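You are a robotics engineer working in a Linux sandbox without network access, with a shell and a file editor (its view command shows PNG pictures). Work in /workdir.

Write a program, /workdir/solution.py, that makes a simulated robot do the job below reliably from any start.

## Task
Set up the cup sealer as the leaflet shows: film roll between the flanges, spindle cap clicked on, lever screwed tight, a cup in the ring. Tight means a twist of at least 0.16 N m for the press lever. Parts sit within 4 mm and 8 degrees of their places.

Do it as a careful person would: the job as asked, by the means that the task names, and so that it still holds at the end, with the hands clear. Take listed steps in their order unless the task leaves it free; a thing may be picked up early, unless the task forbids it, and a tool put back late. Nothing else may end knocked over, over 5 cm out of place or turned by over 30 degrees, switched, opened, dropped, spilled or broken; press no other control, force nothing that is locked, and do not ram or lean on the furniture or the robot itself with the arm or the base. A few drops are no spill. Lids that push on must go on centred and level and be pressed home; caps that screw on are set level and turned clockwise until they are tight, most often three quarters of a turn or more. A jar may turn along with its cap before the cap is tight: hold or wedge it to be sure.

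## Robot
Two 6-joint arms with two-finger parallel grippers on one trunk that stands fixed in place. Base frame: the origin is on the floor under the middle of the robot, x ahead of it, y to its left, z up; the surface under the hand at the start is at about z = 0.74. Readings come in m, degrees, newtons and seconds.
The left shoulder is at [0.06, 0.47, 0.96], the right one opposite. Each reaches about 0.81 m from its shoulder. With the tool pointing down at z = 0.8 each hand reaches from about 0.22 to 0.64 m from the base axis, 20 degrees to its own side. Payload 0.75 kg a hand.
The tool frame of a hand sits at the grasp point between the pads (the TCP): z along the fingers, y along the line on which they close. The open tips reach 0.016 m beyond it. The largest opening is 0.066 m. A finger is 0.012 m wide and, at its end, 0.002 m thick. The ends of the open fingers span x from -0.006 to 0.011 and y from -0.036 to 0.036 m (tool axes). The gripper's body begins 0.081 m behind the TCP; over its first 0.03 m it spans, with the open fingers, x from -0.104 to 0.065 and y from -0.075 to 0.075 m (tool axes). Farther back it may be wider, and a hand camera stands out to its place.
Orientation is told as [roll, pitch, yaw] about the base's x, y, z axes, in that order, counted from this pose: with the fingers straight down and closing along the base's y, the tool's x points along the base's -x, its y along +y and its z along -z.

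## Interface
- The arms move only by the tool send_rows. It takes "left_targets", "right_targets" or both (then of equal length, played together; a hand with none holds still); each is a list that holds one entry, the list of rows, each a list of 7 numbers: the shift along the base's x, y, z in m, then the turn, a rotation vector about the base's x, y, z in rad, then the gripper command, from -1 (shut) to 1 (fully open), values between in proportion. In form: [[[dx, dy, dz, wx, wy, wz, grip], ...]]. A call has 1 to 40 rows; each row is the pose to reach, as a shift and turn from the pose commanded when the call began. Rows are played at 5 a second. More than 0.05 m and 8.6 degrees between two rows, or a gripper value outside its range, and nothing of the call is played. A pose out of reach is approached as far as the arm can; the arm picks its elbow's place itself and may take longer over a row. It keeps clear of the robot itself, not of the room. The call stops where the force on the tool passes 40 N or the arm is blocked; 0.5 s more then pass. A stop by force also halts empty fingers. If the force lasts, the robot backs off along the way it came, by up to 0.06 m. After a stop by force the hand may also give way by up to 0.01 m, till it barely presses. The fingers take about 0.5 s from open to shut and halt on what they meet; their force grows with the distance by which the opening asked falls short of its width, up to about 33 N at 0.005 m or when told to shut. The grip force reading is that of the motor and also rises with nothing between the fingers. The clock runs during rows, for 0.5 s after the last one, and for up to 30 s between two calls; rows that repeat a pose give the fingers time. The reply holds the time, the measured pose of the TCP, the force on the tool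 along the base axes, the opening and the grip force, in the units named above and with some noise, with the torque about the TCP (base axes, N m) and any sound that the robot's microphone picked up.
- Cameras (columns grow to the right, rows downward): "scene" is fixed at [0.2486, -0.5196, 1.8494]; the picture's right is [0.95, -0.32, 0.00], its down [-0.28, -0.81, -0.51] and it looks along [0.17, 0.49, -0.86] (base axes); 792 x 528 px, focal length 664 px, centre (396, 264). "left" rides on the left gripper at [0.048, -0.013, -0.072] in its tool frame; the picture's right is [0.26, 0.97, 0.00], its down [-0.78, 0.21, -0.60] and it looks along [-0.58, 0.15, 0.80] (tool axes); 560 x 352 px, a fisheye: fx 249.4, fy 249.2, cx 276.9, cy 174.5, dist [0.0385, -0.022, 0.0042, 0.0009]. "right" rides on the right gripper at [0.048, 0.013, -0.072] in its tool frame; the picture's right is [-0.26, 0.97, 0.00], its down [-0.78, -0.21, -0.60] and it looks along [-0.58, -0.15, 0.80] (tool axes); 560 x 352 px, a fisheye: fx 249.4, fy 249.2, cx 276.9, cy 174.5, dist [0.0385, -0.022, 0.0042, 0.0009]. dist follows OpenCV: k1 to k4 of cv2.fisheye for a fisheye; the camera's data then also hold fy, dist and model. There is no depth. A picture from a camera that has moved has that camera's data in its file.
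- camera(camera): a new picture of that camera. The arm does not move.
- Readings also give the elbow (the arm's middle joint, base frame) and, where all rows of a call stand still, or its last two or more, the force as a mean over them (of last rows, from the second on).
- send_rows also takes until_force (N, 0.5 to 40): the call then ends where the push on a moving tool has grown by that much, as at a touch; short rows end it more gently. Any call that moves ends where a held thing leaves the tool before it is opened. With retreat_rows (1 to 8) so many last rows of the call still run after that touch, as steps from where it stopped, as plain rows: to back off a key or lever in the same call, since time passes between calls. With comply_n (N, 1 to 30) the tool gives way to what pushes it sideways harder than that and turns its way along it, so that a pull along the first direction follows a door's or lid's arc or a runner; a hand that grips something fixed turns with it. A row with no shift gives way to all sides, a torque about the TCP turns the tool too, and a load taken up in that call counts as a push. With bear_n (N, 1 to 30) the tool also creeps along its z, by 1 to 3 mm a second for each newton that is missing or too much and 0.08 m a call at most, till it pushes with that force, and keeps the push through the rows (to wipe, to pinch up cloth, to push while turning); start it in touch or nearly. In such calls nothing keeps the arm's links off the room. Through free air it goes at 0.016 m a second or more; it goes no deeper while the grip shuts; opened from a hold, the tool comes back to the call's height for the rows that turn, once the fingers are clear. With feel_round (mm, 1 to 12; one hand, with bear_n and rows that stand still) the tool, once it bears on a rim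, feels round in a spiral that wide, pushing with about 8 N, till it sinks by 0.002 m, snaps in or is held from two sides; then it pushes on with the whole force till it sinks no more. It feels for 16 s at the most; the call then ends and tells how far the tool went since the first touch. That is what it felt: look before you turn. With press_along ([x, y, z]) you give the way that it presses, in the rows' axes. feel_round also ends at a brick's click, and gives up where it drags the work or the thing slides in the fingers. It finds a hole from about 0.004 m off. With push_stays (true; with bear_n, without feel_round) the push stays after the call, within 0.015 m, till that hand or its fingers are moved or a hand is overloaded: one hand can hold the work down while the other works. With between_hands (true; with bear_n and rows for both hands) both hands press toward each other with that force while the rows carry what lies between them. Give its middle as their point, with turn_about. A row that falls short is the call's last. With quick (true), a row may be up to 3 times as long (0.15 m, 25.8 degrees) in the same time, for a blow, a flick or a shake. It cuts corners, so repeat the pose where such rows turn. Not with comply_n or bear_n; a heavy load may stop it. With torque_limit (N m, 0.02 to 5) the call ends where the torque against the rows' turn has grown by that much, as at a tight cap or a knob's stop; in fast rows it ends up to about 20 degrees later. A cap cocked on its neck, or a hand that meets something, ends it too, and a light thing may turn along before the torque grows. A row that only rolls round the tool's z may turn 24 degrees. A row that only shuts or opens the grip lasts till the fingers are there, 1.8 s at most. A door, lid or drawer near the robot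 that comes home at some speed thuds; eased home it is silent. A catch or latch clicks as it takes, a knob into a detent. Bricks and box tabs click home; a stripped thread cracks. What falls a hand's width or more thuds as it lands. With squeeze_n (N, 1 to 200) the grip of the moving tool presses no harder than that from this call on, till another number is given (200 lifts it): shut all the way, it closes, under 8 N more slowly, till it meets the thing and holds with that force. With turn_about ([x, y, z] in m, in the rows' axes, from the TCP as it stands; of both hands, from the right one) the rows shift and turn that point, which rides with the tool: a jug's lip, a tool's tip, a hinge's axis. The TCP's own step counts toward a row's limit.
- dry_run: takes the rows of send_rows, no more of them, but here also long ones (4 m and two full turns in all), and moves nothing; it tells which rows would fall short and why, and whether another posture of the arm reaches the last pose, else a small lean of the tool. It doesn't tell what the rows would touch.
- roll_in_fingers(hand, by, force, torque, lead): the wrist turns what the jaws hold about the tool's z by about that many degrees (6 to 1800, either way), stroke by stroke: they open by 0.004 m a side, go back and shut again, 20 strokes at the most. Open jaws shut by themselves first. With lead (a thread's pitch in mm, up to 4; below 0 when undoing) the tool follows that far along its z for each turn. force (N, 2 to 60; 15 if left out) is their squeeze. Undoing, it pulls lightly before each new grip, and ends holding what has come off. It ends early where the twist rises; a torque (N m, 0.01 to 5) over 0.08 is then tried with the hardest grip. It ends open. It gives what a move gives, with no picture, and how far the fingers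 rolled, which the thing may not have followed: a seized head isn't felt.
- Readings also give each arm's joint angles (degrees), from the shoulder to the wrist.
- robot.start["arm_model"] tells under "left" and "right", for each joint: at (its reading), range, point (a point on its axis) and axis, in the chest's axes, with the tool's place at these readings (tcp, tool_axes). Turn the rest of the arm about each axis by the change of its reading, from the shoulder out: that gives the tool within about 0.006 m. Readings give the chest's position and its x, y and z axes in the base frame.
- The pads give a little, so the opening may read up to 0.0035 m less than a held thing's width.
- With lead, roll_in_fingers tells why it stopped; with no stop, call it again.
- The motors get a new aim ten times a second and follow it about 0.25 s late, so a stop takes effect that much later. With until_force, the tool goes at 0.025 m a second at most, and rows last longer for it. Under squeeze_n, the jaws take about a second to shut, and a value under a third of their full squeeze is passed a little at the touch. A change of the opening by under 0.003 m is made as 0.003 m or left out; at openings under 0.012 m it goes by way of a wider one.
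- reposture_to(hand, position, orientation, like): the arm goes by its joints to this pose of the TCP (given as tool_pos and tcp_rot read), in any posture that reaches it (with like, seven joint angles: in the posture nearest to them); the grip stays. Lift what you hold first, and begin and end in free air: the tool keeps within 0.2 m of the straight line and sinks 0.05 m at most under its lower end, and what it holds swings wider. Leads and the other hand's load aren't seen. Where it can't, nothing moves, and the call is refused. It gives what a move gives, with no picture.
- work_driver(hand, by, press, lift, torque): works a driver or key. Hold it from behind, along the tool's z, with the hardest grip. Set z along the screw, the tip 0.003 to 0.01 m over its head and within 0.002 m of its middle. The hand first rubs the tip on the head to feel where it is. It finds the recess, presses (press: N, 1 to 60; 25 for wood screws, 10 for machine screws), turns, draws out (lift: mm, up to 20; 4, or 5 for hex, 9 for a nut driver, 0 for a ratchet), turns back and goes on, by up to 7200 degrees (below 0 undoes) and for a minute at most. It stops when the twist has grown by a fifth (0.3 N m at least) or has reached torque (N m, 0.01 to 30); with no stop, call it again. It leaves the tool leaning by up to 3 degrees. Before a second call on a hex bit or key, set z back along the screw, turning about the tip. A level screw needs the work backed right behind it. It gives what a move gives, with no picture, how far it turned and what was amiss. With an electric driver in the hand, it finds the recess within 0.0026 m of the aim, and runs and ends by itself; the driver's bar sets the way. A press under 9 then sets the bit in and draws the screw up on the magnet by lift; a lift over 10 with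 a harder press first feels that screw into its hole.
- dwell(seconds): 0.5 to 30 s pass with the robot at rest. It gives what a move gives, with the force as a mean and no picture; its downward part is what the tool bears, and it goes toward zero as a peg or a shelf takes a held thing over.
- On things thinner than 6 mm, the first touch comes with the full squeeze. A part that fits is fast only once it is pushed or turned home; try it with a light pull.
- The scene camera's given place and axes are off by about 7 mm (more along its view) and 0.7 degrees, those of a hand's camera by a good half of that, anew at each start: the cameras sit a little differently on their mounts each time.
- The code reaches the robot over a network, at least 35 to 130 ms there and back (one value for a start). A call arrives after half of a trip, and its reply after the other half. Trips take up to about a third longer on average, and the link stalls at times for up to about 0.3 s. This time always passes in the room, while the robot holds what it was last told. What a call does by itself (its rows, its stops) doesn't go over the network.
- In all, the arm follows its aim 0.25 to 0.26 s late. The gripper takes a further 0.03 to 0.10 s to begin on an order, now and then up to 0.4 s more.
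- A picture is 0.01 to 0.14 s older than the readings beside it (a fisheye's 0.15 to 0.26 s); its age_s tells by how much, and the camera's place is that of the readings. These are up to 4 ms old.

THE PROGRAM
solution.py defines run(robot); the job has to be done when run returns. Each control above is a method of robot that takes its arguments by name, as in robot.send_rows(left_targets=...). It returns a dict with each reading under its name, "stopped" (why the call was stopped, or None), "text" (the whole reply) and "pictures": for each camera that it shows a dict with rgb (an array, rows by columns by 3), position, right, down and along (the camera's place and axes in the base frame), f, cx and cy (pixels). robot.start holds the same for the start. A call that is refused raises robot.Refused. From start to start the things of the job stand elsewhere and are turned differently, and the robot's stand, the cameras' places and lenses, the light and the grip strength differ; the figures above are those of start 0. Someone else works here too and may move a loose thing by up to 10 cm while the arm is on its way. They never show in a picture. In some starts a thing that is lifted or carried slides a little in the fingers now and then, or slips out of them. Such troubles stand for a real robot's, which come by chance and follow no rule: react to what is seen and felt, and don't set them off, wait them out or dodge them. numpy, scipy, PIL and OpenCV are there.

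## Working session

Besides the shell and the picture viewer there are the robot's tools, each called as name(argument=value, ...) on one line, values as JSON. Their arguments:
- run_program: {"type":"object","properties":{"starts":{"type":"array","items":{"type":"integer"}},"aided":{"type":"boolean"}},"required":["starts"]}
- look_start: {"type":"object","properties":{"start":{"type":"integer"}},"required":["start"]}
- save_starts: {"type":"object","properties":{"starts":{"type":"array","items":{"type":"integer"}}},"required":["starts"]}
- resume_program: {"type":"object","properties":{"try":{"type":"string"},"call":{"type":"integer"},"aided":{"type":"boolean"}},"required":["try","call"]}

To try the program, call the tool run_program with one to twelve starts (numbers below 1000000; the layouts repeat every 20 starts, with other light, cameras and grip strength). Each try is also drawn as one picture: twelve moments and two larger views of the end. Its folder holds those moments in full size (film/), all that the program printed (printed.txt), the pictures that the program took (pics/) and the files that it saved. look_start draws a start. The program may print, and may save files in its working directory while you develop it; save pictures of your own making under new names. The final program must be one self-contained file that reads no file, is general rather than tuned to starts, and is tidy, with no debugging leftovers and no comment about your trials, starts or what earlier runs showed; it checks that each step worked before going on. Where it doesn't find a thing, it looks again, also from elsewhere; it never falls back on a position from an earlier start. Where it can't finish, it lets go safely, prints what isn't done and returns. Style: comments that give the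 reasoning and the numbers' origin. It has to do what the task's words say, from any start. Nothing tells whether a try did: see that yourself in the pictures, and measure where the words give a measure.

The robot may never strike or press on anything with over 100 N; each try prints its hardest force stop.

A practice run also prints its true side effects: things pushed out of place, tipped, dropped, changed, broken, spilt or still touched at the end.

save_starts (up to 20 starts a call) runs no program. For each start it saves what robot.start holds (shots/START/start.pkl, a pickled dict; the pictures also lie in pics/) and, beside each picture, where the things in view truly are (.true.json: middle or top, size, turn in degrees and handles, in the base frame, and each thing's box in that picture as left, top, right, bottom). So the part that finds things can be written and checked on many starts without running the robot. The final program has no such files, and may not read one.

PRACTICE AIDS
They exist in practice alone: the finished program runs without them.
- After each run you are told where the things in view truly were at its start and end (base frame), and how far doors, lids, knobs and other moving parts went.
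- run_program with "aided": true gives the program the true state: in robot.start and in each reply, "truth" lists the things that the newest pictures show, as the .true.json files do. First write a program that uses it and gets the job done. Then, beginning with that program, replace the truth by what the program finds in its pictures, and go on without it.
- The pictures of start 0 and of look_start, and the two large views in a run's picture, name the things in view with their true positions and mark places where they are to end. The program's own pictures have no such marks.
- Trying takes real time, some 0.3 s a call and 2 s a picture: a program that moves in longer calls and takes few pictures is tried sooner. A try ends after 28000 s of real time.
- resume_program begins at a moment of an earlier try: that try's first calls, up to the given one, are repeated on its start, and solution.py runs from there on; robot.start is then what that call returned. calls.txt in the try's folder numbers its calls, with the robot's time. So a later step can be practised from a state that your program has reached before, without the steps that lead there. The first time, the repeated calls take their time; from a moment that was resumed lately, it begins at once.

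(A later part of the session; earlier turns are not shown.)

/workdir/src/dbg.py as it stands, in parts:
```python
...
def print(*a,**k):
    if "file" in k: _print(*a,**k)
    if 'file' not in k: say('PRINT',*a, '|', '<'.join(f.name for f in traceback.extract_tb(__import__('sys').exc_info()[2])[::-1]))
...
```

```bash
cd /workdir && sed -n 260,510p src/n_job.py
```

```text
            torque = hand.torque(centre)
            hand.set_grip(grips.width + 0.013, 2)
            hand.swing(start, centre, (end, 0))
            return torque

        try:
            idle, twists, end = np.mean([stroke(grips.width + 0.013, angle) for _ in range(4)]), [], angle
            turns = short / (1.5 * MM)  # that is its pitch; three more turns allow for slip and for the doubt in `short`
            while turns > -3 and not part.fastened:
                twists.append(stroke(0.0, end) - idle)
                turns -= end / (2 * math.pi)
                tight = [twist > TIGHT + 0.05 for twist in twists[-8:]]  # a reading scatters by 0.03 N m
                part.fastened = sum(tight) >= 3
                # Slipping pads catch on the handle's ribs only every 20 degrees or so, so the last strokes
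                # end at different places until one of these is hit.
                if not tight[-1] and (turns < 0 or max(twists[-3:]) > 0.6 * TIGHT):
                    end = angle - min(4 * DEG, 0.1 * angle) * (len(twists) % 6)
        finally:
            self.let_go(hand)
        self.record(part, self.calibration.sealer() @ part.seat.short_by(0))
        return hand

    def finish(self, part):
        """Bring home a part that is on its way, until the pictures show it there."""
        hand = next((hand for hand in self.hands if not hand.parked()), self.nearest(part))
        for _ in range(6):
            views = self.measure(hand, part)
            short, aside, tilt = self.miss(part)
            part.fastened |= part.fastening == "click" and any(one.clicked for one in self.hands)
            if not self.on_its_way(part):
                raise Trouble("the %s has not stayed in its place" % part.name)
            # With one side on a rail, the pan is 4 mm up and tilted by 5 degrees; a push would take it over the stop.
            askew = aside > 3.3 * MM and tilt > 3 * DEG or short < -3.5 * MM
            crooked = askew if part.entry.railed else tilt > 8 * DEG  # once in, the round parts have no room to stray aside
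            if short < NEAR_ENOUGH and not crooked and (part.fastened or not part.fastening):
                return
            step = self.screw if part.fastening == "thread" else self.poke if len(part.buttons) and not crooked else self.slide_on
            part.fastened &= part.fastening != "thread"
            hand = step(part, max(short, MM), views)
        raise Trouble("the %s doesn't come home" % part.name)

    # -- after a trouble

    def free_hands(self, put_back):
        """Let go of what is lost or safe. A part that is still carried is drawn clear and, if so told, put back."""
        for hand in self.hands:
            part = hand.held
            if not hand.holds():
                hand.held = None
                if self.room.gaps(hand.side, hand.q, hand.balls())[0] < 0.015:
                    self.let_go(hand)
            elif self.on_its_way(part) or part.origin is None or apart(part.origin, part.pose)[0] < 0.01:
                self.let_go(hand)
            else:
                short, aside, _ = self.miss(part)
                if aside < 0.015 and short < part.seat.mouth + RUN_UP:
                    way = self.calibration.sealer()[:3, :3] @ part.seat.way
                    hand.line(shift(way * (short - part.seat.mouth - RUN_UP)) @ hand.tool, 0.03)
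                if put_back:
                    others = [(T, 0.3) for poses in self.free_places(part, part.origin) for T in poses]
                    self.set_down(hand, self.table_seat([(part.origin, 2.0)] + others))

    def locate(self, part):
        """Find a part again that no hand holds, beginning where it was last."""
        ways = [self.find_anywhere, self.find_in_seat, self.find_on_sealer]
        if part.pose is not None:
            short, aside, _ = self.miss(part)
            in_seat = aside < 0.035 and short < part.seat.mouth + RUN_UP + 0.01
            over_sealer = (np.abs(apply(inv(self.calibration.sealer()), part.middle)[:2]) < (0.18, 0.1)).all()
            first = [self.find_in_seat] * bool(in_seat) + [self.find_on_sealer] * bool(over_sealer) + [self.find_near]
            ways = first + [way for way in ways if way not in first]
            if not in_seat:
                self.room.things.pop(part.name, None)
        if not any(way(part) for way in ways):
            raise Trouble("the %s can't be found" % part.name)
        if part.flat and part.origin is not None:
            self.tell_way_up(part)

    def review(self):
        """After a fall or a knock, see whether the parts that lie loose in their seats are still there."""
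        if not any(hand.jarred for hand in self.hands):
            return
        cap = next(part for part in self.parts if part.fastening == "click")
        for part in self.parts[self.parts.index(cap) * cap.done:]:  # the cap keeps all that is behind it
            if part.done and not part.fastened:
                try:
                    self.measure(self.use(self.nearest(part)), part)
                    part.done = self.on_its_way(part) and self.miss(part)[0] < 2 * NEAR_ENOUGH
                except Trouble:
                    part.done = False
        for hand in self.hands:
            hand.jarred = False

    def left(self):
        return [part for part in self.parts if not part.done]

    def install(self, part):
        """Work on a part until it is done, or until it turns out that one before it has to be put right first."""
        troubled = False
        while part.troubles < ATTEMPTS:
            self.whim = min(0.3 * part.troubles, 0.6)
            try:
                if troubled:
                    self.free_hands(put_back=part.troubles % 3 == 0)
                if (troubled or part.pose is None) and not self.holder(part):
                    self.locate(part)
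                    self.review()
                if part is self.left()[0]:
                    if not self.on_its_way(part):
                        self.bring(part)
                    self.finish(part)
                    self.review()
                    part.done = True
                    print("done: %s" % part.name)
                return
            except Trouble as trouble:
                print("%s: %s" % (part.name, trouble))
                troubled, part.troubles = True, part.troubles + 1
        raise Trouble("giving up on the %s" % part.name)

    def clear_away(self):
        """Leave nothing in the fingers and both hands well clear."""
        for _ in range(3):
            try:
                self.free_hands(put_back=True)
                for hand in self.hands:
                    self.use(hand)
                return
            except Trouble as trouble:
                print("clearing away: %s" % trouble)


def overshoot(hand, tool, way):
    """How far the hand is beyond a tool pose along a way, and its offset across that way."""
    off = hand.tool[:3, 3] - tool[:3, 3]
    return off @ way, off - way * (off @ way)


def press_home(hand, part, tool, way, forces):
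    """Press a part that has arrived lightly or, if it clicks, with one force after the other until that is heard."""
    if part.fastening != "click":
        return hand.trace([shift(2 * MM * way) @ tool] * 4, 2.5 * way)
    for force in forces:
        beyond, aside = overshoot(hand, tool, way)
        if hand.clicked or beyond > 0.005 or norm(aside) > 0.007:  # so far off, the fingers are slipping
            break
        hand.press(tool, way, force)


class Guide:
    """The line along which a held part goes into its seat, as tool poses."""

    def __init__(self, hand, seat, spin, variant=0):
        self.hand, self.part, self.seat, self.spin, self.variant = hand, hand.held, seat, spin, variant

    def tool(self, short):
        return self.hand.calibration.sealer() @ self.seat.short_by(short, self.variant) @ self.spin @ inv(self.part.in_hand)

    @property
    def way(self):
        return self.hand.calibration.sealer()[:3, :3] @ self.seat.way

    @property
    def nose(self):
        return apply(self.part.in_hand, self.seat.nose)

    @property
    def short(self):
        return (apply(self.tool(0), self.nose) - apply(self.hand.tool, self.nose)) @ self.way

    def enter(self):
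        """Go into the mouth. The arm is soft, so a miss only presses lightly; then the part is wiggled in."""
        hand, mouth = self.hand, self.seat.mouth
        depth = min(mouth, 0.01)
        hand.line(self.tool(mouth - depth), 0.015, push=np.zeros(3))
        for radius in (2 * MM, 4 * MM, 6 * MM, None):
            if mouth == 0 or self.short < mouth - 0.55 * depth:
                return True
            if radius:
                hand.wiggle(self.tool(mouth - 0.6 * depth), self.nose, self.way, radius, 2.0)
        return False

    def tuck(self, short):
        """Lower a part between rails that leave it only 1.5 mm a side: one side goes down well inside its rail and is
        pushed against it, and then the other side follows."""
        hand, level = self.hand, self.tool(short)
        origin, across = (level @ self.part.in_hand)[:3, 3], (level @ self.part.in_hand)[:3, 1]
        across = across * (-1 if self.part.pose[2, 1] > 0 else 1)  # toward the side that is lower already

        def at(aside, roll):
            return shift(aside * across + 0.05 * math.sin(roll) * EZ) @ turned(level, roll * np.cross(EZ, across), origin)

        hand.line(at(-4 * MM, 7 * DEG), 0.02)
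        hand.settle(at(-4 * MM, 7 * DEG), apply(inv(level), origin), tries=2)
        hand.line(at(3.5 * MM, 7 * DEG), 0.01, at(-4 * MM, 7 * DEG), across)
        hand.line(at(3.5 * MM, 0), 0.015, at(3.5 * MM, 7 * DEG), across)
        return self

    def furthest(self):
        """How near to its seat the hand can bring the part in comfort."""
        safe = min(self.seat.safe, self.short)
        for end in np.arange(0, safe, 0.006):
            places = np.array([self.tool(d) for d in np.linspace(safe, end, 4)]) @ self.part.in_hand
            if rate_moving(self.hand, self.part, places, inv(self.part.in_hand)[None], self.hand.grips.width)[0] > 0.5:
                return end
        return max(safe, 0.0)

    def unwedged(self, short):
        """The tool pose, shifted within the seat's play. The arm is some 25 times as stiff along its reach as across it,
        so a part that sticks is pressed to one side ever harder and wedges. On the other side, sticking frees it."""
        T = self.tool(short)
        J = jacobian(self.hand.side, self.hand.posture(T), apply(T, self.nose))[3:]
        force = np.linalg.solve(J / STIFFNESS @ J.T, self.way)
        aside = force / (force @ self.way) - self.way
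        return shift(-self.seat.play * aside / max(1.0, norm(aside))) @ T

    def slide(self, end, force=3.0):
        """Go on to `end` short of the seat; right into the seat it is pressed with some force."""
        hand, clicks = self.hand, self.seat is self.part.seat and self.part.fastening == "click"
        for attempt in range(3):
            try:
                if attempt:
                    hand.wiggle(self.unwedged(max(end, self.short - 0.005)), self.nose, self.way, 2 * MM, attempt * force)
                hand.line(self.unwedged(end), 0.03 / (1 + attempt), self.unwedged(self.short), self.way * (force if end == 0 else 0.5))
            except Stopped:
                if attempt or not hand.holds():
                    raise
            if self.short < end + (6 if clicks else 3) * MM:
                break
        if clicks and self.short < 6 * MM:
            press_home(hand, self.part, self.tool(0), self.way, (9, 13, 17))  # the pads slip at about 20 N

    def catch_thread(self):
        """Give a screw its first turn, and try with a light pull whether its thread has caught."""
        hand, start, centre, angle = self.hand, self.tool(self.short), self.part.middle, self.seat.turn * DEG
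        hand.swing(start, centre, (0, angle), 2.0 * self.way)
        pressed = hand.tool
        hand.line(shift(-0.006 * self.way) @ pressed, 0.015, pressed, -0.5 * self.way)
        return (pressed[:3, 3] - hand.tool[:3, 3]) @ self.way < 0.003


def run(robot):
    job = Job(robot)
    try:
        job.survey()
        while job.left():
            job.install(job.left()[0])
    except Trouble as trouble:
        print("%s; not done: %s" % (trouble, ", ".join(part.name for part in job.left())))
    job.clear_away()
```

run_program(starts=[200,201,202,203,204,205,206,207,208,209])

```text
start 200: the program ran to its end; ended at 2123 s after 675 calls; force stops 0; side effects: none; picture: runs/054_start200/film.png
truly, at the start (base frame, m): orange flange middle [0.523, -0.117, 0.788], turned 100.0 degrees; orange flange middle [0.538, -0.198, 0.788], turned 100.0 degrees; film roll middle [0.317, -0.122, 0.776], turned 180.0 degrees; steel roller middle [0.639, 0.268, 0.766], turned 47.0 degrees; blue winder middle [0.543, 0.315, 0.766], turned 86.0 degrees; drip pan middle [0.302, 0.485, 0.756], turned 94.0 degrees; cup ring middle [0.308, 0.321, 0.75], turned -87.0 degrees; plastic cup middle [0.44, 0.289, 0.792], turned -103.0 degrees; spindle cap middle [0.388, -0.287, 0.768], turned -72.0 degrees; press lever middle [0.436, 0.479, 0.844], turned -91.0 degrees; roll rest middle [0.317, -0.122, 0.746], turned -91.0 degrees
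truly, at the end (base frame, m): orange flange middle [0.565, 0.169, 1.054], turned -180.0 degrees; orange flange middle [0.565, 0.019, 1.054], turned 0.0 degrees; film roll middle [0.565, 0.094, 1.054], turned 0.0 degrees; steel roller middle [0.395, 0.101, 0.905], turned 0.0 degrees; blue winder middle [0.431, 0.091, 1.012], turned 0.0 degrees; drip pan middle [0.318, 0.1, 0.771], turned -89.0 degrees; cup ring middle [0.322, 0.101, 0.88], turned 141.0 degrees; plastic cup middle [0.322, 0.1, 0.84], turned -52.0 degrees; spindle cap middle [0.565, -0.006, 1.055], turned 0.0 degrees; press lever middle [0.478, 0.1, 1.09], turned 87.0 degrees; lever block middle [0.466, 0.53, 0.765], turned -97.0 degrees
done: inner flange
done: film roll
done: outer flange
done: cap
done: roller
done: winder
done: pan
done: ring
done: cup
lever: the lever is not where it was
lever: the lever is not where it was
lever: the lever is not where it was
lever: the lever is not where it was
lever: a straight move of the left hand leaves its reach
done: lever

start 201: the program ran to its end; ended at 1759 s after 606 calls; force stops 0; side effects: none; picture: runs/054_start201/film.png
truly, at the start (base frame, m): orange flange middle [0.48, -0.182, 0.788], turned 108.0 degrees; orange flange middle [0.505, -0.261, 0.788], turned 108.0 degrees; film roll middle [0.322, -0.186, 0.776], turned -149.0 degrees; steel roller middle [0.652, 0.228, 0.766], turned 91.0 degrees; blue winder middle [0.543, 0.309, 0.766], turned 86.0 degrees; drip pan middle [0.309, 0.501, 0.756], turned -53.0 degrees; cup ring middle [0.308, 0.267, 0.75], turned -91.0 degrees; plastic cup middle [0.444, 0.193, 0.792], turned -102.0 degrees; spindle cap middle [0.352, -0.325, 0.768], turned -112.0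 degrees; press lever middle [0.51, 0.543, 0.753], turned -70.0 degrees; roll rest middle [0.322, -0.186, 0.746], turned -59.0 degrees
truly, at the end (base frame, m): orange flange middle [0.565, 0.119, 1.054], turned -180.0 degrees; orange flange middle [0.565, -0.031, 1.054], turned 0.0 degrees; film roll middle [0.565, 0.044, 1.054], turned 0.0 degrees; steel roller middle [0.395, 0.049, 0.905], turned 0.0 degrees; blue winder middle [0.43, 0.042, 1.012], turned -180.0 degrees; drip pan middle [0.32, 0.051, 0.771], turned -90.0 degrees; cup ring middle [0.323, 0.05, 0.88], turned -34.0 degrees; plastic cup middle [0.323, 0.051, 0.84], turned -168.0 degrees; spindle cap middle [0.565, -0.056, 1.055], turned 0.0 degrees; press lever middle [0.478, 0.05, 1.09], turned 157.0 degrees; lever block middle [0.44, 0.43, 0.765], turned -90.0 degrees; cap rest middle [0.353, -0.325, 0.746], turned -112.0 degrees
done: inner flange
done: film roll
done: outer flange
done: cap
done: roller
winder: the winder has not stayed in its place
done: winder
done: pan
done: ring
done: cup
done: lever

start 202: the program ran to its end; ended at 2192 s after 925 calls; force stops 0; side effects: none; picture: runs/054_start202/film.png
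truly, at the start (base frame, m): orange flange middle [0.53, -0.248, 0.788], turned 118.0 degrees; orange flange middle [0.569, -0.321, 0.788], turned 118.0 degrees; film roll middle [0.325, -0.262, 0.776], turned 142.0 degrees; steel roller middle [0.633, 0.25, 0.766], turned 74.0 degrees; blue winder middle [0.575, 0.229, 0.767], turned 1.0 degrees; drip pan middle [0.358, 0.479, 0.756], turned -41.0 degrees; cup ring middle [0.333, 0.187, 0.75], turned -101.0 degrees; plastic cup middle [0.48, 0.22, 0.792], turned -90.0 degrees; spindle cap middle [0.434, -0.428, 0.768], turned -72.0 degrees; press lever middle [0.54, 0.325, 0.753], turned 163.0 degrees; roll rest middle [0.325, -0.262, 0.746], turned -129.0 degrees
truly, at the end (base frame, m): orange flange middle [0.615, 0.069, 1.054], turned 180.0 degrees; orange flange middle [0.615, -0.082, 1.054], turned 1.0 degrees; film roll middle [0.615, -0.006, 1.054], turned 0.0 degrees; steel roller middle [0.444, 0.001, 0.905], turned 0.0 degrees; blue winder middle [0.479, -0.009, 1.012], turned 0.0 degrees; drip pan middle [0.37, -0.001, 0.771], turned -90.0 degrees; cup ring middle [0.372, 0.001, 0.88], turned -90.0 degrees; plastic cup middle [0.372, 0.0, 0.84], turned -29.0 degrees; spindle cap middle [0.615, -0.106, 1.055], turned 0.0 degrees; press lever middle [0.528, 0.0, 1.09], turned 84.0 degrees; cap rest middle [0.435, -0.427, 0.746], turned -71.0 degrees
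done: inner flange
film roll: the right arm was stopped: stopped in row 13 (right hand): the held thing left the tool; the commanded pose is now the measured one
done: film roll
done: outer flange
done: cap
done: roller
done: winder
done: pan
done: ring
done: cup
done: lever

start 203: the program ran to its end; ended at 1667 s after 580 calls; force stops 2, the hardest at 48 N; side effects: none; picture: runs/054_start203/film.png
truly, at the start (base frame, m): orange flange middle [0.555, -0.161, 0.788], turned 56.0 degrees; orange flange middle [0.509, -0.229, 0.788], turned 56.0 degrees; film roll middle [0.351, -0.153, 0.776], turned -169.0 degrees; steel roller middle [0.657, 0.29, 0.766], turned 34.0 degrees; blue winder middle [0.565, 0.346, 0.766], turned 90.0 degrees; drip pan middle [0.324, 0.476, 0.756], turned -67.0 degrees; cup ring middle [0.339, 0.298, 0.75], turned -99.0 degrees; plastic cup middle [0.48, 0.32, 0.792], turned -90.0 degrees; spindle cap middle [0.356, -0.337, 0.768], turned -70.0 degrees; press lever middle [0.476, 0.394, 0.753], turned -47.0 degrees; roll rest middle [0.351, -0.153, 0.746], turned -80.0 degrees
truly, at the end (base frame, m): orange flange middle [0.615, 0.169, 1.054], turned -180.0 degrees; orange flange middle [0.615, 0.018, 1.054], turned 0.0 degrees; film roll middle [0.615, 0.094, 1.054], turned 0.0 degrees; steel roller middle [0.445, 0.1, 0.905], turned 0.0 degrees; blue winder middle [0.48, 0.091, 1.012], turned 0.0 degrees; drip pan middle [0.37, 0.101, 0.771], turned -90.0 degrees; cup ring middle [0.372, 0.1, 0.88], turned -51.0 degrees; plastic cup middle [0.372, 0.1, 0.84], turned -18.0 degrees; spindle cap middle [0.615, -0.006, 1.055], turned 0.0 degrees; press lever middle [0.528, 0.1, 1.09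], turned -160.0 degrees; cap rest middle [0.356, -0.337, 0.746], turned -70.0 degrees; lever block middle [0.49, 0.48, 0.765], turned -90.0 degrees
done: inner flange
done: film roll
outer flange: the right arm was stopped: stopped in row 11 (right hand): the force on the tool passed its limit at 48 N (the readings are from after the stop); the commanded pose is now the measured one
done: outer flange
done: cap
done: roller
done: winder
done: pan
done: ring
done: cup
done: lever

start 204: the program ran to its end; ended at 2035 s after 752 calls; force stops 0; side effects: none; picture: runs/054_start204/film.png
truly, at the start (base frame, m): orange flange middle [0.517, -0.204, 0.788], turned 78.0 degrees; orange flange middle [0.5, -0.285, 0.788], turned 78.0 degrees; film roll middle [0.371, -0.134, 0.776], turned 153.0 degrees; steel roller middle [0.636, 0.313, 0.766], turned 116.0 degrees; blue winder middle [0.565, 0.296, 0.766], turned 90.0 degrees; drip pan middle [0.334, 0.532, 0.756], turned -147.0 degrees; cup ring middle [0.324, 0.269, 0.75], turned -57.0 degrees; plastic cup middle [0.474, 0.261, 0.792], turned -80.0 degrees; spindle cap middle [0.385, -0.283, 0.768], turned -79.0 degrees; press lever middle [0.459, 0.368, 0.753], turned 140.0 degrees; roll rest middle [0.371, -0.134, 0.746], turned -118.0 degrees; cap rest middle [0.385, -0.282, 0.746], turned -79.0 degrees; flange rest middle [0.509, -0.245, 0.753], turned -102.0 degrees
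truly, at the end (base frame, m): orange flange middle [0.615, 0.119, 1.054], turned 180.0 degrees; orange flange middle [0.615, -0.032, 1.054], turned 1.0 degrees; film roll middle [0.615, 0.044, 1.054], turned 0.0 degrees; steel roller middle [0.444, 0.05, 0.905], turned 0.0 degrees; blue winder middle [0.481, 0.041, 1.012], turned 0.0 degrees; drip pan middle [0.37, 0.051, 0.771], turned -90.0 degrees; cup ring middle [0.371, 0.05, 0.88], turned -180.0 degrees; plastic cup middle [0.372, 0.049, 0.84], turned 71.0 degrees; spindle cap middle [0.615, -0.056, 1.055], turned 0.0 degrees; press lever middle [0.528, 0.05, 1.09], turned 117.0 degrees; lever block middle [0.49, 0.43, 0.765], turned -90.0 degrees
done: inner flange
done: film roll
done: outer flange
done: cap
done: roller
done: winder
done: pan
done: ring
done: cup
lever: the left arm was stopped: stopped in row 6 (left hand): the held thing left the tool; the commanded pose is now the measured one
done: lever

start 205: the program ran to its end; ended at 1707 s after 653 calls; force stops 0; side effects: none; picture: runs/054_start205/film.png
truly, at the start (base frame, m): orange flange middle [0.466, -0.194, 0.788], turned 75.0 degrees; orange flange middle [0.445, -0.274, 0.788], turned 75.0 degrees; film roll middle [0.327, -0.18, 0.776], turned -169.0 degrees; steel roller middle [0.68, 0.215, 0.766], turned 130.0 degrees; blue winder middle [0.588, 0.279, 0.766], turned 77.0 degrees; drip pan middle [0.352, 0.501, 0.756], turned 119.0 degrees; cup ring middle [0.336, 0.308, 0.75], turned -113.0 degrees; plastic cup middle [0.48, 0.257, 0.792], turned -86.0 degrees; spindle cap middle [0.42, -0.362, 0.768], turned -56.0 degrees; press lever middle [0.562, 0.411, 0.753], turned -33.0 degrees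; roll rest middle [0.327, -0.18, 0.746], turned -80.0 degrees; flange rest middle [0.456, -0.234, 0.753], turned -105.0 degrees
truly, at the end (base frame, m): orange flange middle [0.615, 0.119, 1.054], turned -180.0 degrees; orange flange middle [0.615, -0.032, 1.054], turned -1.0 degrees; film roll middle [0.615, 0.044, 1.054], turned 0.0 degrees; steel roller middle [0.444, 0.051, 0.905], turned 0.0 degrees; blue winder middle [0.481, 0.04, 1.012], turned 0.0 degrees; drip pan middle [0.37, 0.049, 0.771], turned -90.0 degrees; cup ring middle [0.372, 0.051, 0.88], turned 85.0 degrees; plastic cup middle [0.372, 0.051, 0.84], turned -103.0 degrees; spindle cap middle [0.615, -0.056, 1.055], turned 0.0 degrees; press lever middle [0.528, 0.05, 1.09], turned -4.0 degrees; lever block middle [0.49, 0.43, 0.765], turned -90.0 degrees; cap rest middle [0.421, -0.361, 0.746], turned -56.0 degrees
done: inner flange
done: film roll
done: outer flange
done: cap
done: roller
done: winder
done: pan
done: ring
done: cup
done: lever

start 206: the program ran to its end; ended at 1580 s after 583 calls; force stops 0; side effects: none; picture: runs/054_start206/film.png
truly, at the start (base frame, m): orange flange middle [0.52, -0.135, 0.788], turned 106.0 degrees; orange flange middle [0.542, -0.215, 0.788], turned 106.0 degrees; film roll middle [0.383, -0.14, 0.776], turned 152.0 degrees; steel roller middle [0.724, 0.3, 0.766], turned 62.0 degrees; blue winder middle [0.618, 0.327, 0.766], turned 63.0 degrees; drip pan middle [0.348, 0.488, 0.756], turned 57.0 degrees; cup ring middle [0.331, 0.285, 0.75], turned -76.0 degrees; plastic cup middle [0.493, 0.313, 0.792], turned -91.0 degrees; spindle cap middle [0.445, -0.284, 0.768], turned -95.0 degrees; press lever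 middle [0.536, 0.584, 0.753], turned -174.0 degrees; roll rest middle [0.383, -0.14, 0.746], turned -119.0 degrees
truly, at the end (base frame, m): orange flange middle [0.615, 0.169, 1.054], turned 180.0 degrees; orange flange middle [0.615, 0.019, 1.054], turned 0.0 degrees; film roll middle [0.615, 0.094, 1.054], turned 0.0 degrees; steel roller middle [0.444, 0.1, 0.905], turned 0.0 degrees; blue winder middle [0.48, 0.091, 1.012], turned 0.0 degrees; drip pan middle [0.37, 0.101, 0.771], turned -90.0 degrees; cup ring middle [0.373, 0.1, 0.88], turned 13.0 degrees; plastic cup middle [0.372, 0.1, 0.84], turned 11.0 degrees; spindle cap middle [0.615, -0.006, 1.055], turned 0.0 degrees; press lever middle [0.528, 0.1, 1.09], turned -161.0 degrees
done: inner flange
done: film roll
done: outer flange
done: cap
done: roller
done: winder
done: pan
done: ring
done: cup
done: lever

start 207: the program ran to its end; ended at 1829 s after 724 calls; force stops 0; side effects: none; picture: runs/054_start207/film.png
truly, at the start (base frame, m): orange flange middle [0.551, -0.196, 0.788], turned 109.0 degrees; orange flange middle [0.579, -0.274, 0.788], turned 109.0 degrees; film roll middle [0.433, -0.2, 0.776], turned -170.0 degrees; steel roller middle [0.688, 0.289, 0.766], turned 115.0 degrees; blue winder middle [0.578, 0.26, 0.766], turned 172.0 degrees; drip pan middle [0.323, 0.47, 0.756], turned -173.0 degrees; cup ring middle [0.332, 0.28, 0.75], turned -111.0 degrees; plastic cup middle [0.485, 0.29, 0.792], turned -86.0 degrees; spindle cap middle [0.377, -0.316, 0.768], turned -116.0 degrees; press lever middle [0.46, 0.5, 0.753], turned -110.0 degrees; roll rest middle [0.433, -0.2, 0.746], turned -80.0 degrees
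truly, at the end (base frame, m): orange flange middle [0.615, 0.119, 1.054], turned -180.0 degrees; orange flange middle [0.615, -0.032, 1.054], turned 2.0 degrees; film roll middle [0.615, 0.044, 1.054], turned 0.0 degrees; steel roller middle [0.444, 0.049, 0.905], turned 0.0 degrees; blue winder middle [0.481, 0.042, 1.012], turned 0.0 degrees; drip pan middle [0.37, 0.051, 0.771], turned -90.0 degrees; cup ring middle [0.371, 0.051, 0.88], turned 92.0 degrees; plastic cup middle [0.372, 0.05, 0.84], turned -102.0 degrees; spindle cap middle [0.615, -0.056, 1.055], turned 0.0 degrees; press lever middle [0.528, 0.05, 1.09], turned 150.0 degrees; lever block middle [0.49, 0.43, 0.765], turned -90.0 degrees; cap rest middle [0.379, -0.316, 0.746], turned -116.0 degrees
done: inner flange
done: film roll
done: outer flange
done: cap
done: roller
done: winder
pan: the pan is not where it was
done: pan
done: ring
done: cup
lever: the lever is not where it was
done: lever

start 208: the program ran to its end; ended at 1957 s after 789 calls; force stops 0; side effects: none; picture: runs/054_start208/film.png
truly, at the start (base frame, m): orange flange middle [0.525, -0.235, 0.788], turned 105.0 degrees; orange flange middle [0.547, -0.314, 0.788], turned 105.0 degrees; film roll middle [0.377, -0.178, 0.776], turned 155.0 degrees; steel roller middle [0.674, 0.198, 0.766], turned 104.0 degrees; blue winder middle [0.568, 0.255, 0.766], turned 95.0 degrees; drip pan middle [0.365, 0.356, 0.756], turned -47.0 degrees; cup ring middle [0.337, 0.186, 0.75], turned -92.0 degrees; plastic cup middle [0.466, 0.208, 0.792], turned -93.0 degrees; spindle cap middle [0.56, -0.443, 0.768], turned -71.0 degrees; press lever middle [0.576, 0.487, 0.753], turned -44.0 degrees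; lever block middle [0.49, 0.38, 0.765], turned -90.0 degrees; roll rest middle [0.377, -0.177, 0.746], turned -111.0 degrees
truly, at the end (base frame, m): orange flange middle [0.615, 0.069, 1.054], turned 180.0 degrees; orange flange middle [0.615, -0.082, 1.054], turned -1.0 degrees; film roll middle [0.615, -0.006, 1.054], turned 0.0 degrees; steel roller middle [0.444, 0.0, 0.905], turned 180.0 degrees; blue winder middle [0.48, -0.01, 1.012], turned 0.0 degrees; drip pan middle [0.37, -0.001, 0.771], turned -90.0 degrees; cup ring middle [0.372, 0.001, 0.88], turned -58.0 degrees; plastic cup middle [0.371, 0.001, 0.84], turned -29.0 degrees; spindle cap middle [0.615, -0.106, 1.055], turned 0.0 degrees; press lever middle [0.528, 0.0, 1.09], turned 150.0 degrees
done: inner flange
done: film roll
done: outer flange
done: cap
roller: a straight move of the left hand leaves its reach
done: roller
done: winder
done: pan
done: ring
cup: the cup is not where it was
done: cup
done: lever

start 209: the program ran to its end; ended at 1897 s after 663 calls; force stops 4, the hardest at 41 N; side effects: none; picture: runs/054_start209/film.png
truly, at the start (base frame, m): orange flange middle [0.548, -0.15, 0.788], turned 100.0 degrees; orange flange middle [0.563, -0.231, 0.788], turned 100.0 degrees; film roll middle [0.382, -0.119, 0.776], turned -150.0 degrees; steel roller middle [0.733, 0.282, 0.766], turned 60.0 degrees; blue winder middle [0.612, 0.36, 0.766], turned 88.0 degrees; drip pan middle [0.356, 0.446, 0.756], turned 177.0 degrees; cup ring middle [0.355, 0.276, 0.75], turned -90.0 degrees; plastic cup middle [0.492, 0.347, 0.792], turned -116.0 degrees; spindle cap middle [0.496, -0.319, 0.768], turned -116.0 degrees; press lever middle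 [0.494, 0.51, 0.844], turned -101.0 degrees; roll rest middle [0.382, -0.119, 0.746], turned -61.0 degrees
truly, at the end (base frame, m): orange flange middle [0.615, 0.169, 1.054], turned 180.0 degrees; orange flange middle [0.615, 0.018, 1.054], turned 0.0 degrees; film roll middle [0.615, 0.094, 1.054], turned 0.0 degrees; steel roller middle [0.444, 0.101, 0.905], turned 180.0 degrees; blue winder middle [0.481, 0.09, 1.012], turned 0.0 degrees; drip pan middle [0.37, 0.101, 0.771], turned -90.0 degrees; cup ring middle [0.372, 0.101, 0.88], turned -31.0 degrees; plastic cup middle [0.372, 0.101, 0.84], turned -80.0 degrees; press lever middle [0.528, 0.1, 1.09], turned 131.0 degrees; lever block middle [0.495, 0.51, 0.765], turned -101.0 degrees
inner flange: the left arm was stopped: stopped in row 12 (left hand): the force on the tool passed its limit at 40 N (the readings are from after the stop); the commanded pose is now the measured one
done: inner flange
film roll: the right arm was stopped: stopped in row 8 (right hand): the held thing left the tool; the commanded pose is now the measured one
done: film roll
done: outer flange
done: cap
done: roller
done: winder
done: pan
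done: ring
done: cup
lever: the left arm was stopped: stopped in row 14 (left hand): the force on the tool passed its limit at 40 N (the readings are from after the stop); the commanded pose is now the measured one
done: lever
```

View /workdir/runs/054_start209/film.png

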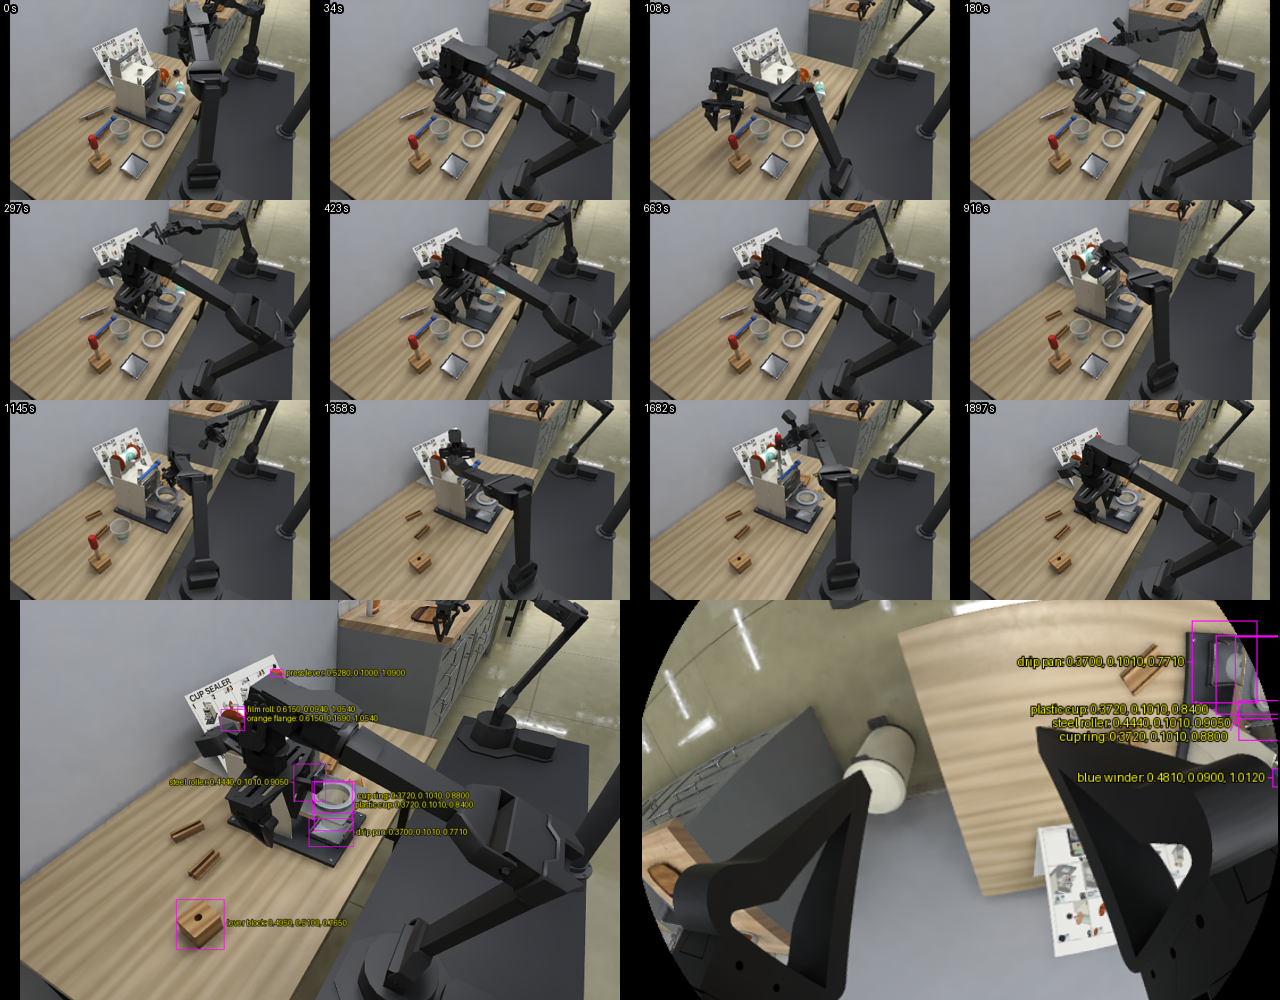

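```bash
cd /workdir && cp solution.py tmp/solution_054.py && rm -rf tmp/src_054 && cp -r src tmp/src_054 && ls runs/054_start200 && cat runs/054_start200/printed.txt | tail -30 && ls runs/054_start200/pics | wc -l && tail -150 runs/054_start200/calls.txt | cut -c1-160 | head -20
```

```text
calls.txt
film
film.png
pics
printed.txt
solution.py
done: inner flange
done: film roll
done: outer flange
done: cap
done: roller
done: winder
done: pan
done: ring
done: cup
lever: the lever is not where it was
lever: the lever is not where it was
lever: the lever is not where it was
lever: the lever is not where it was
lever: a straight move of the left hand leaves its reach
done: lever
378
526 1733.5 s send_rows
527 1738.2 s send_rows
528 1739.6 s send_rows
529 1741.0 s send_rows
530 1743.7 s send_rows
531 1746.9 s send_rows
532 1749.3 s send_rows
533 1750.5 s send_rows
534 1752.3 s send_rows
535 1756.9 s send_rows
536 1757.0 s camera
537 1764.3 s send_rows
538 1764.4 s camera
539 1765.6 s camera
540 1773.0 s send_rows
541 1773.1 s camera
542 1783.2 s send_rows
543 1783.2 s camera
544 1786.0 s send_rows
545 1786.0 s camera
```

```bash
cd /workdir && ls runs/054_start209/pics | grep png | tail -30 | tr '\n' ' '; echo; ls runs/054_start200/pics | grep png | tail -60 | tr '\n' ' '; cat > tmp/mont.py <<'E'
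import sys
from PIL import Image, ImageDraw
d, cols, sc = sys.argv[1], int(sys.argv[2]), float(sys.argv[3])
import glob, os
fs = sorted(glob.glob('/workdir/runs/%s/pics/*.png' % d))
sel = []
for a in sys.argv[4:]:
    if ':' in a:
        lo, hi = map(int, a.split(':'))
        sel += [f for f in fs if lo <= int(os.path.basename(f).split('_')[0]) <= hi]
    else:
        sel += [f for f in fs if int(os.path.basename(f).split('_')[0]) == int(a)]
w, h = int(560 * sc), int(352 * sc)
rows = (len(sel) + cols - 1) // cols
im = Image.new('RGB', (w * cols, h * rows))
for k, f in enumerate(sel):
    p = Image.open(f).convert('RGB').resize((w, h))
    ImageDraw.Draw(p).text((3, 3), os.path.basename(f), fill=(255, 255, 0))
    im.paste(p, (w * (k % cols), h * (k // cols)))
im.save('/workdir/tmp/v.png')
print(len(sel))
E
```

```text
446_left.png 448_right.png 450_right.png 460_left.png 462_left.png 465_left.png 468_left.png 470_left.png 474_left.png 477_left.png 479_right.png 481_right.png 495_right.png 497_right.png 499_left.png 501_left.png 503_right.png 506_right.png 508_left.png 510_left.png 511_left.png 513_left.png 514_left.png 516_left.png 517_left.png 519_left.png 521_left.png 523_left.png 720_left.png 722_left.png 
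458_left.png 461_left.png 463_left.png 465_left.png 467_left.png 469_left.png 472_right.png 474_right.png 477_left.png 479_left.png 482_left.png 485_right.png 487_right.png 490_left.png 492_left.png 494_left.png 498_right.png 500_right.png 503_left.png 505_left.png 507_left.png 510_right.png 512_right.png 515_left.png 518_left.png 520_left.png 523_right.png 525_right.png 528_left.png 530_left.png 533_right.png 536_right.png 538_right.png 540_right.png 542_right.png 544_right.png 546_right.png 548_right.png 550_right.png 553_left.png 555_left.png 557_left.png 559_left.png 561_left.png 563_left.png 565_left.png 567_left.png 570_left.png 574_left.png 577_left.png 579_right.png 581_right.png 592_left.png 594_left.png 595_left.png 597_left.png 600_left.png 602_left.png 729_left.png 732_left.png 
```

```bash
cd /workdir && python3 tmp/mont.py 054_start209 3 0.8 479 481 495 497 503 506 720 722 508 && cp tmp/v.png tmp/v1.png && python3 tmp/mont.py 054_start200 5 0.55 498:581
```

```text
9
36
```

View /workdir/tmp/v1.png

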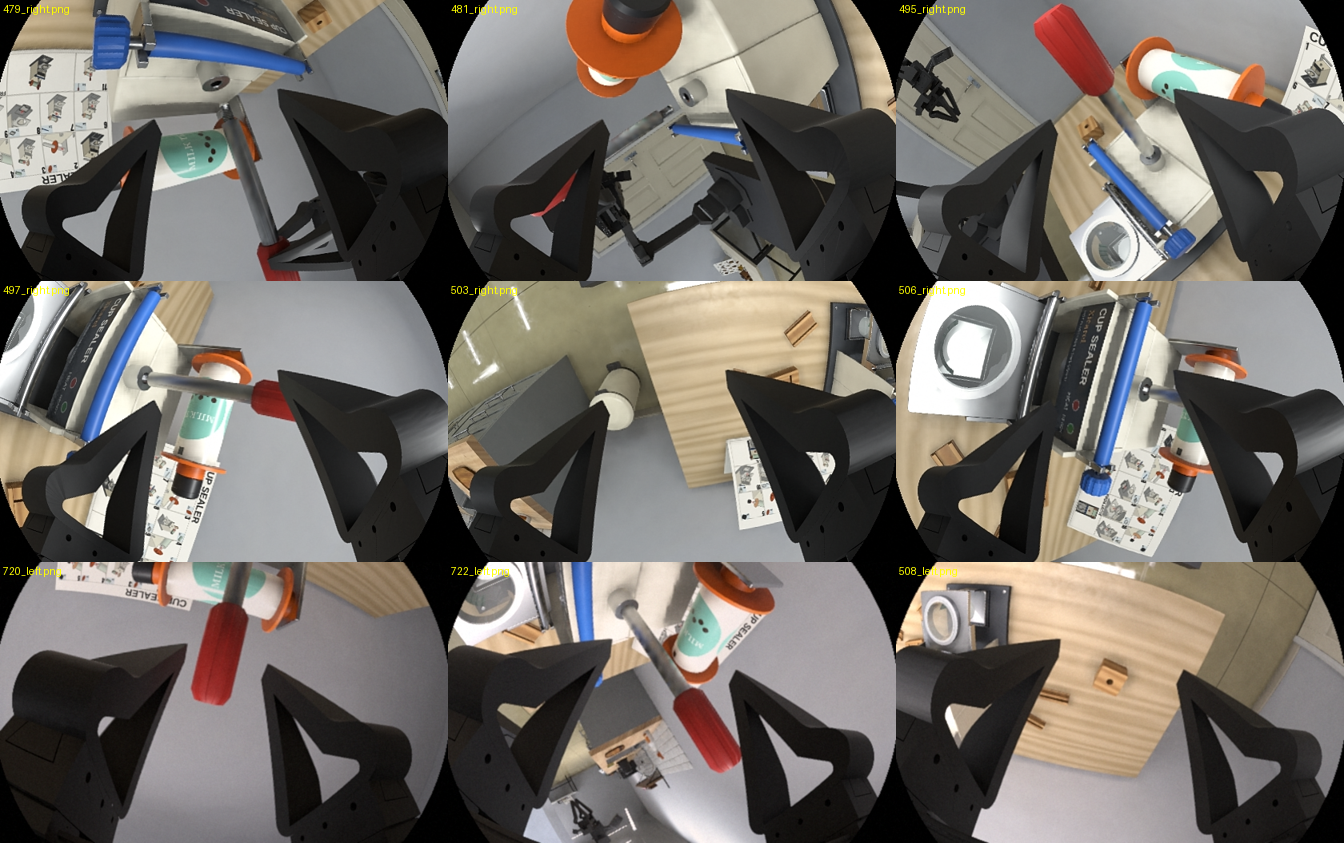

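View /workdir/tmp/v.png

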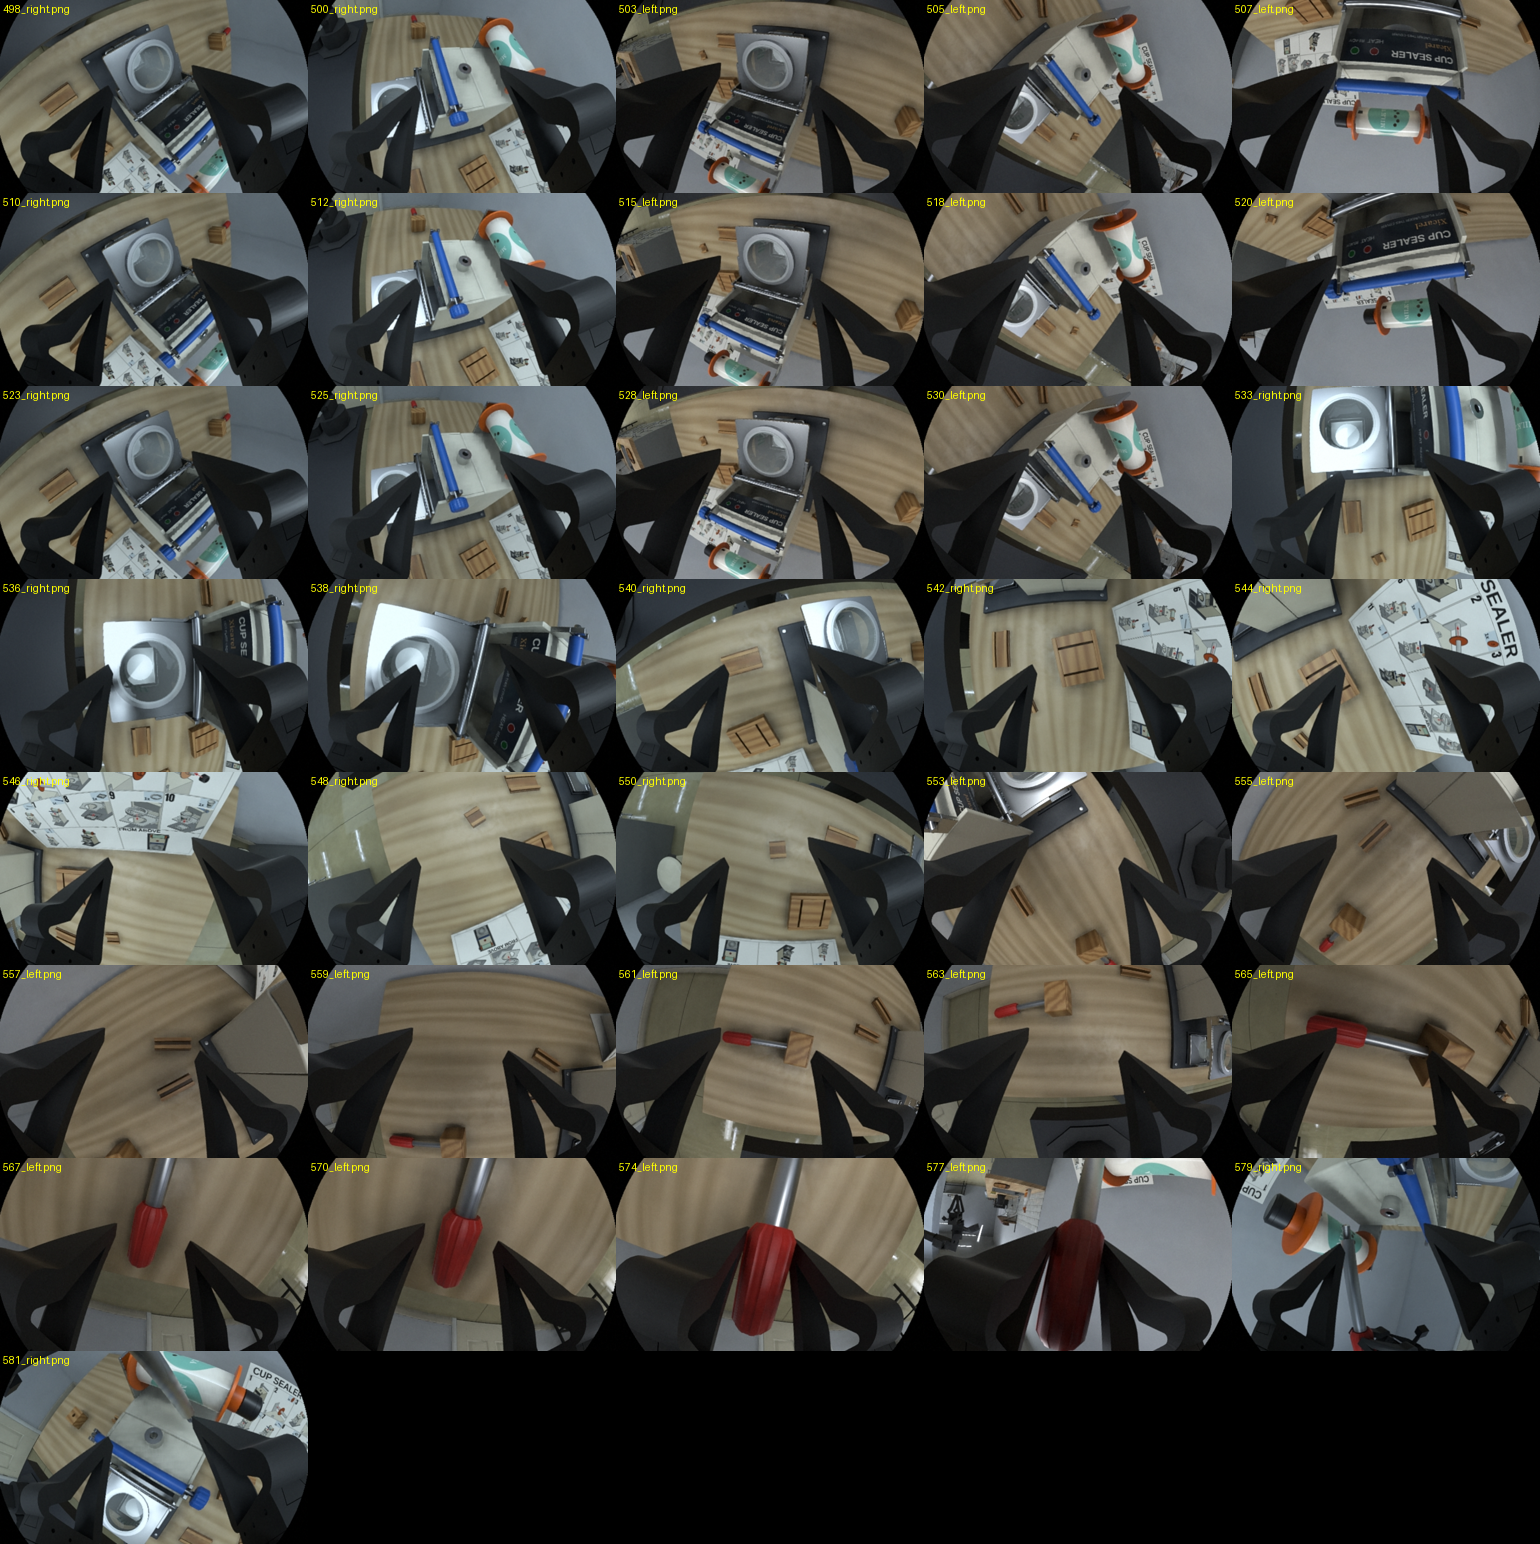

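```bash
cd /workdir && python3 tmp/mont.py 054_start200 6 0.48 400:497
```

```text
35
```

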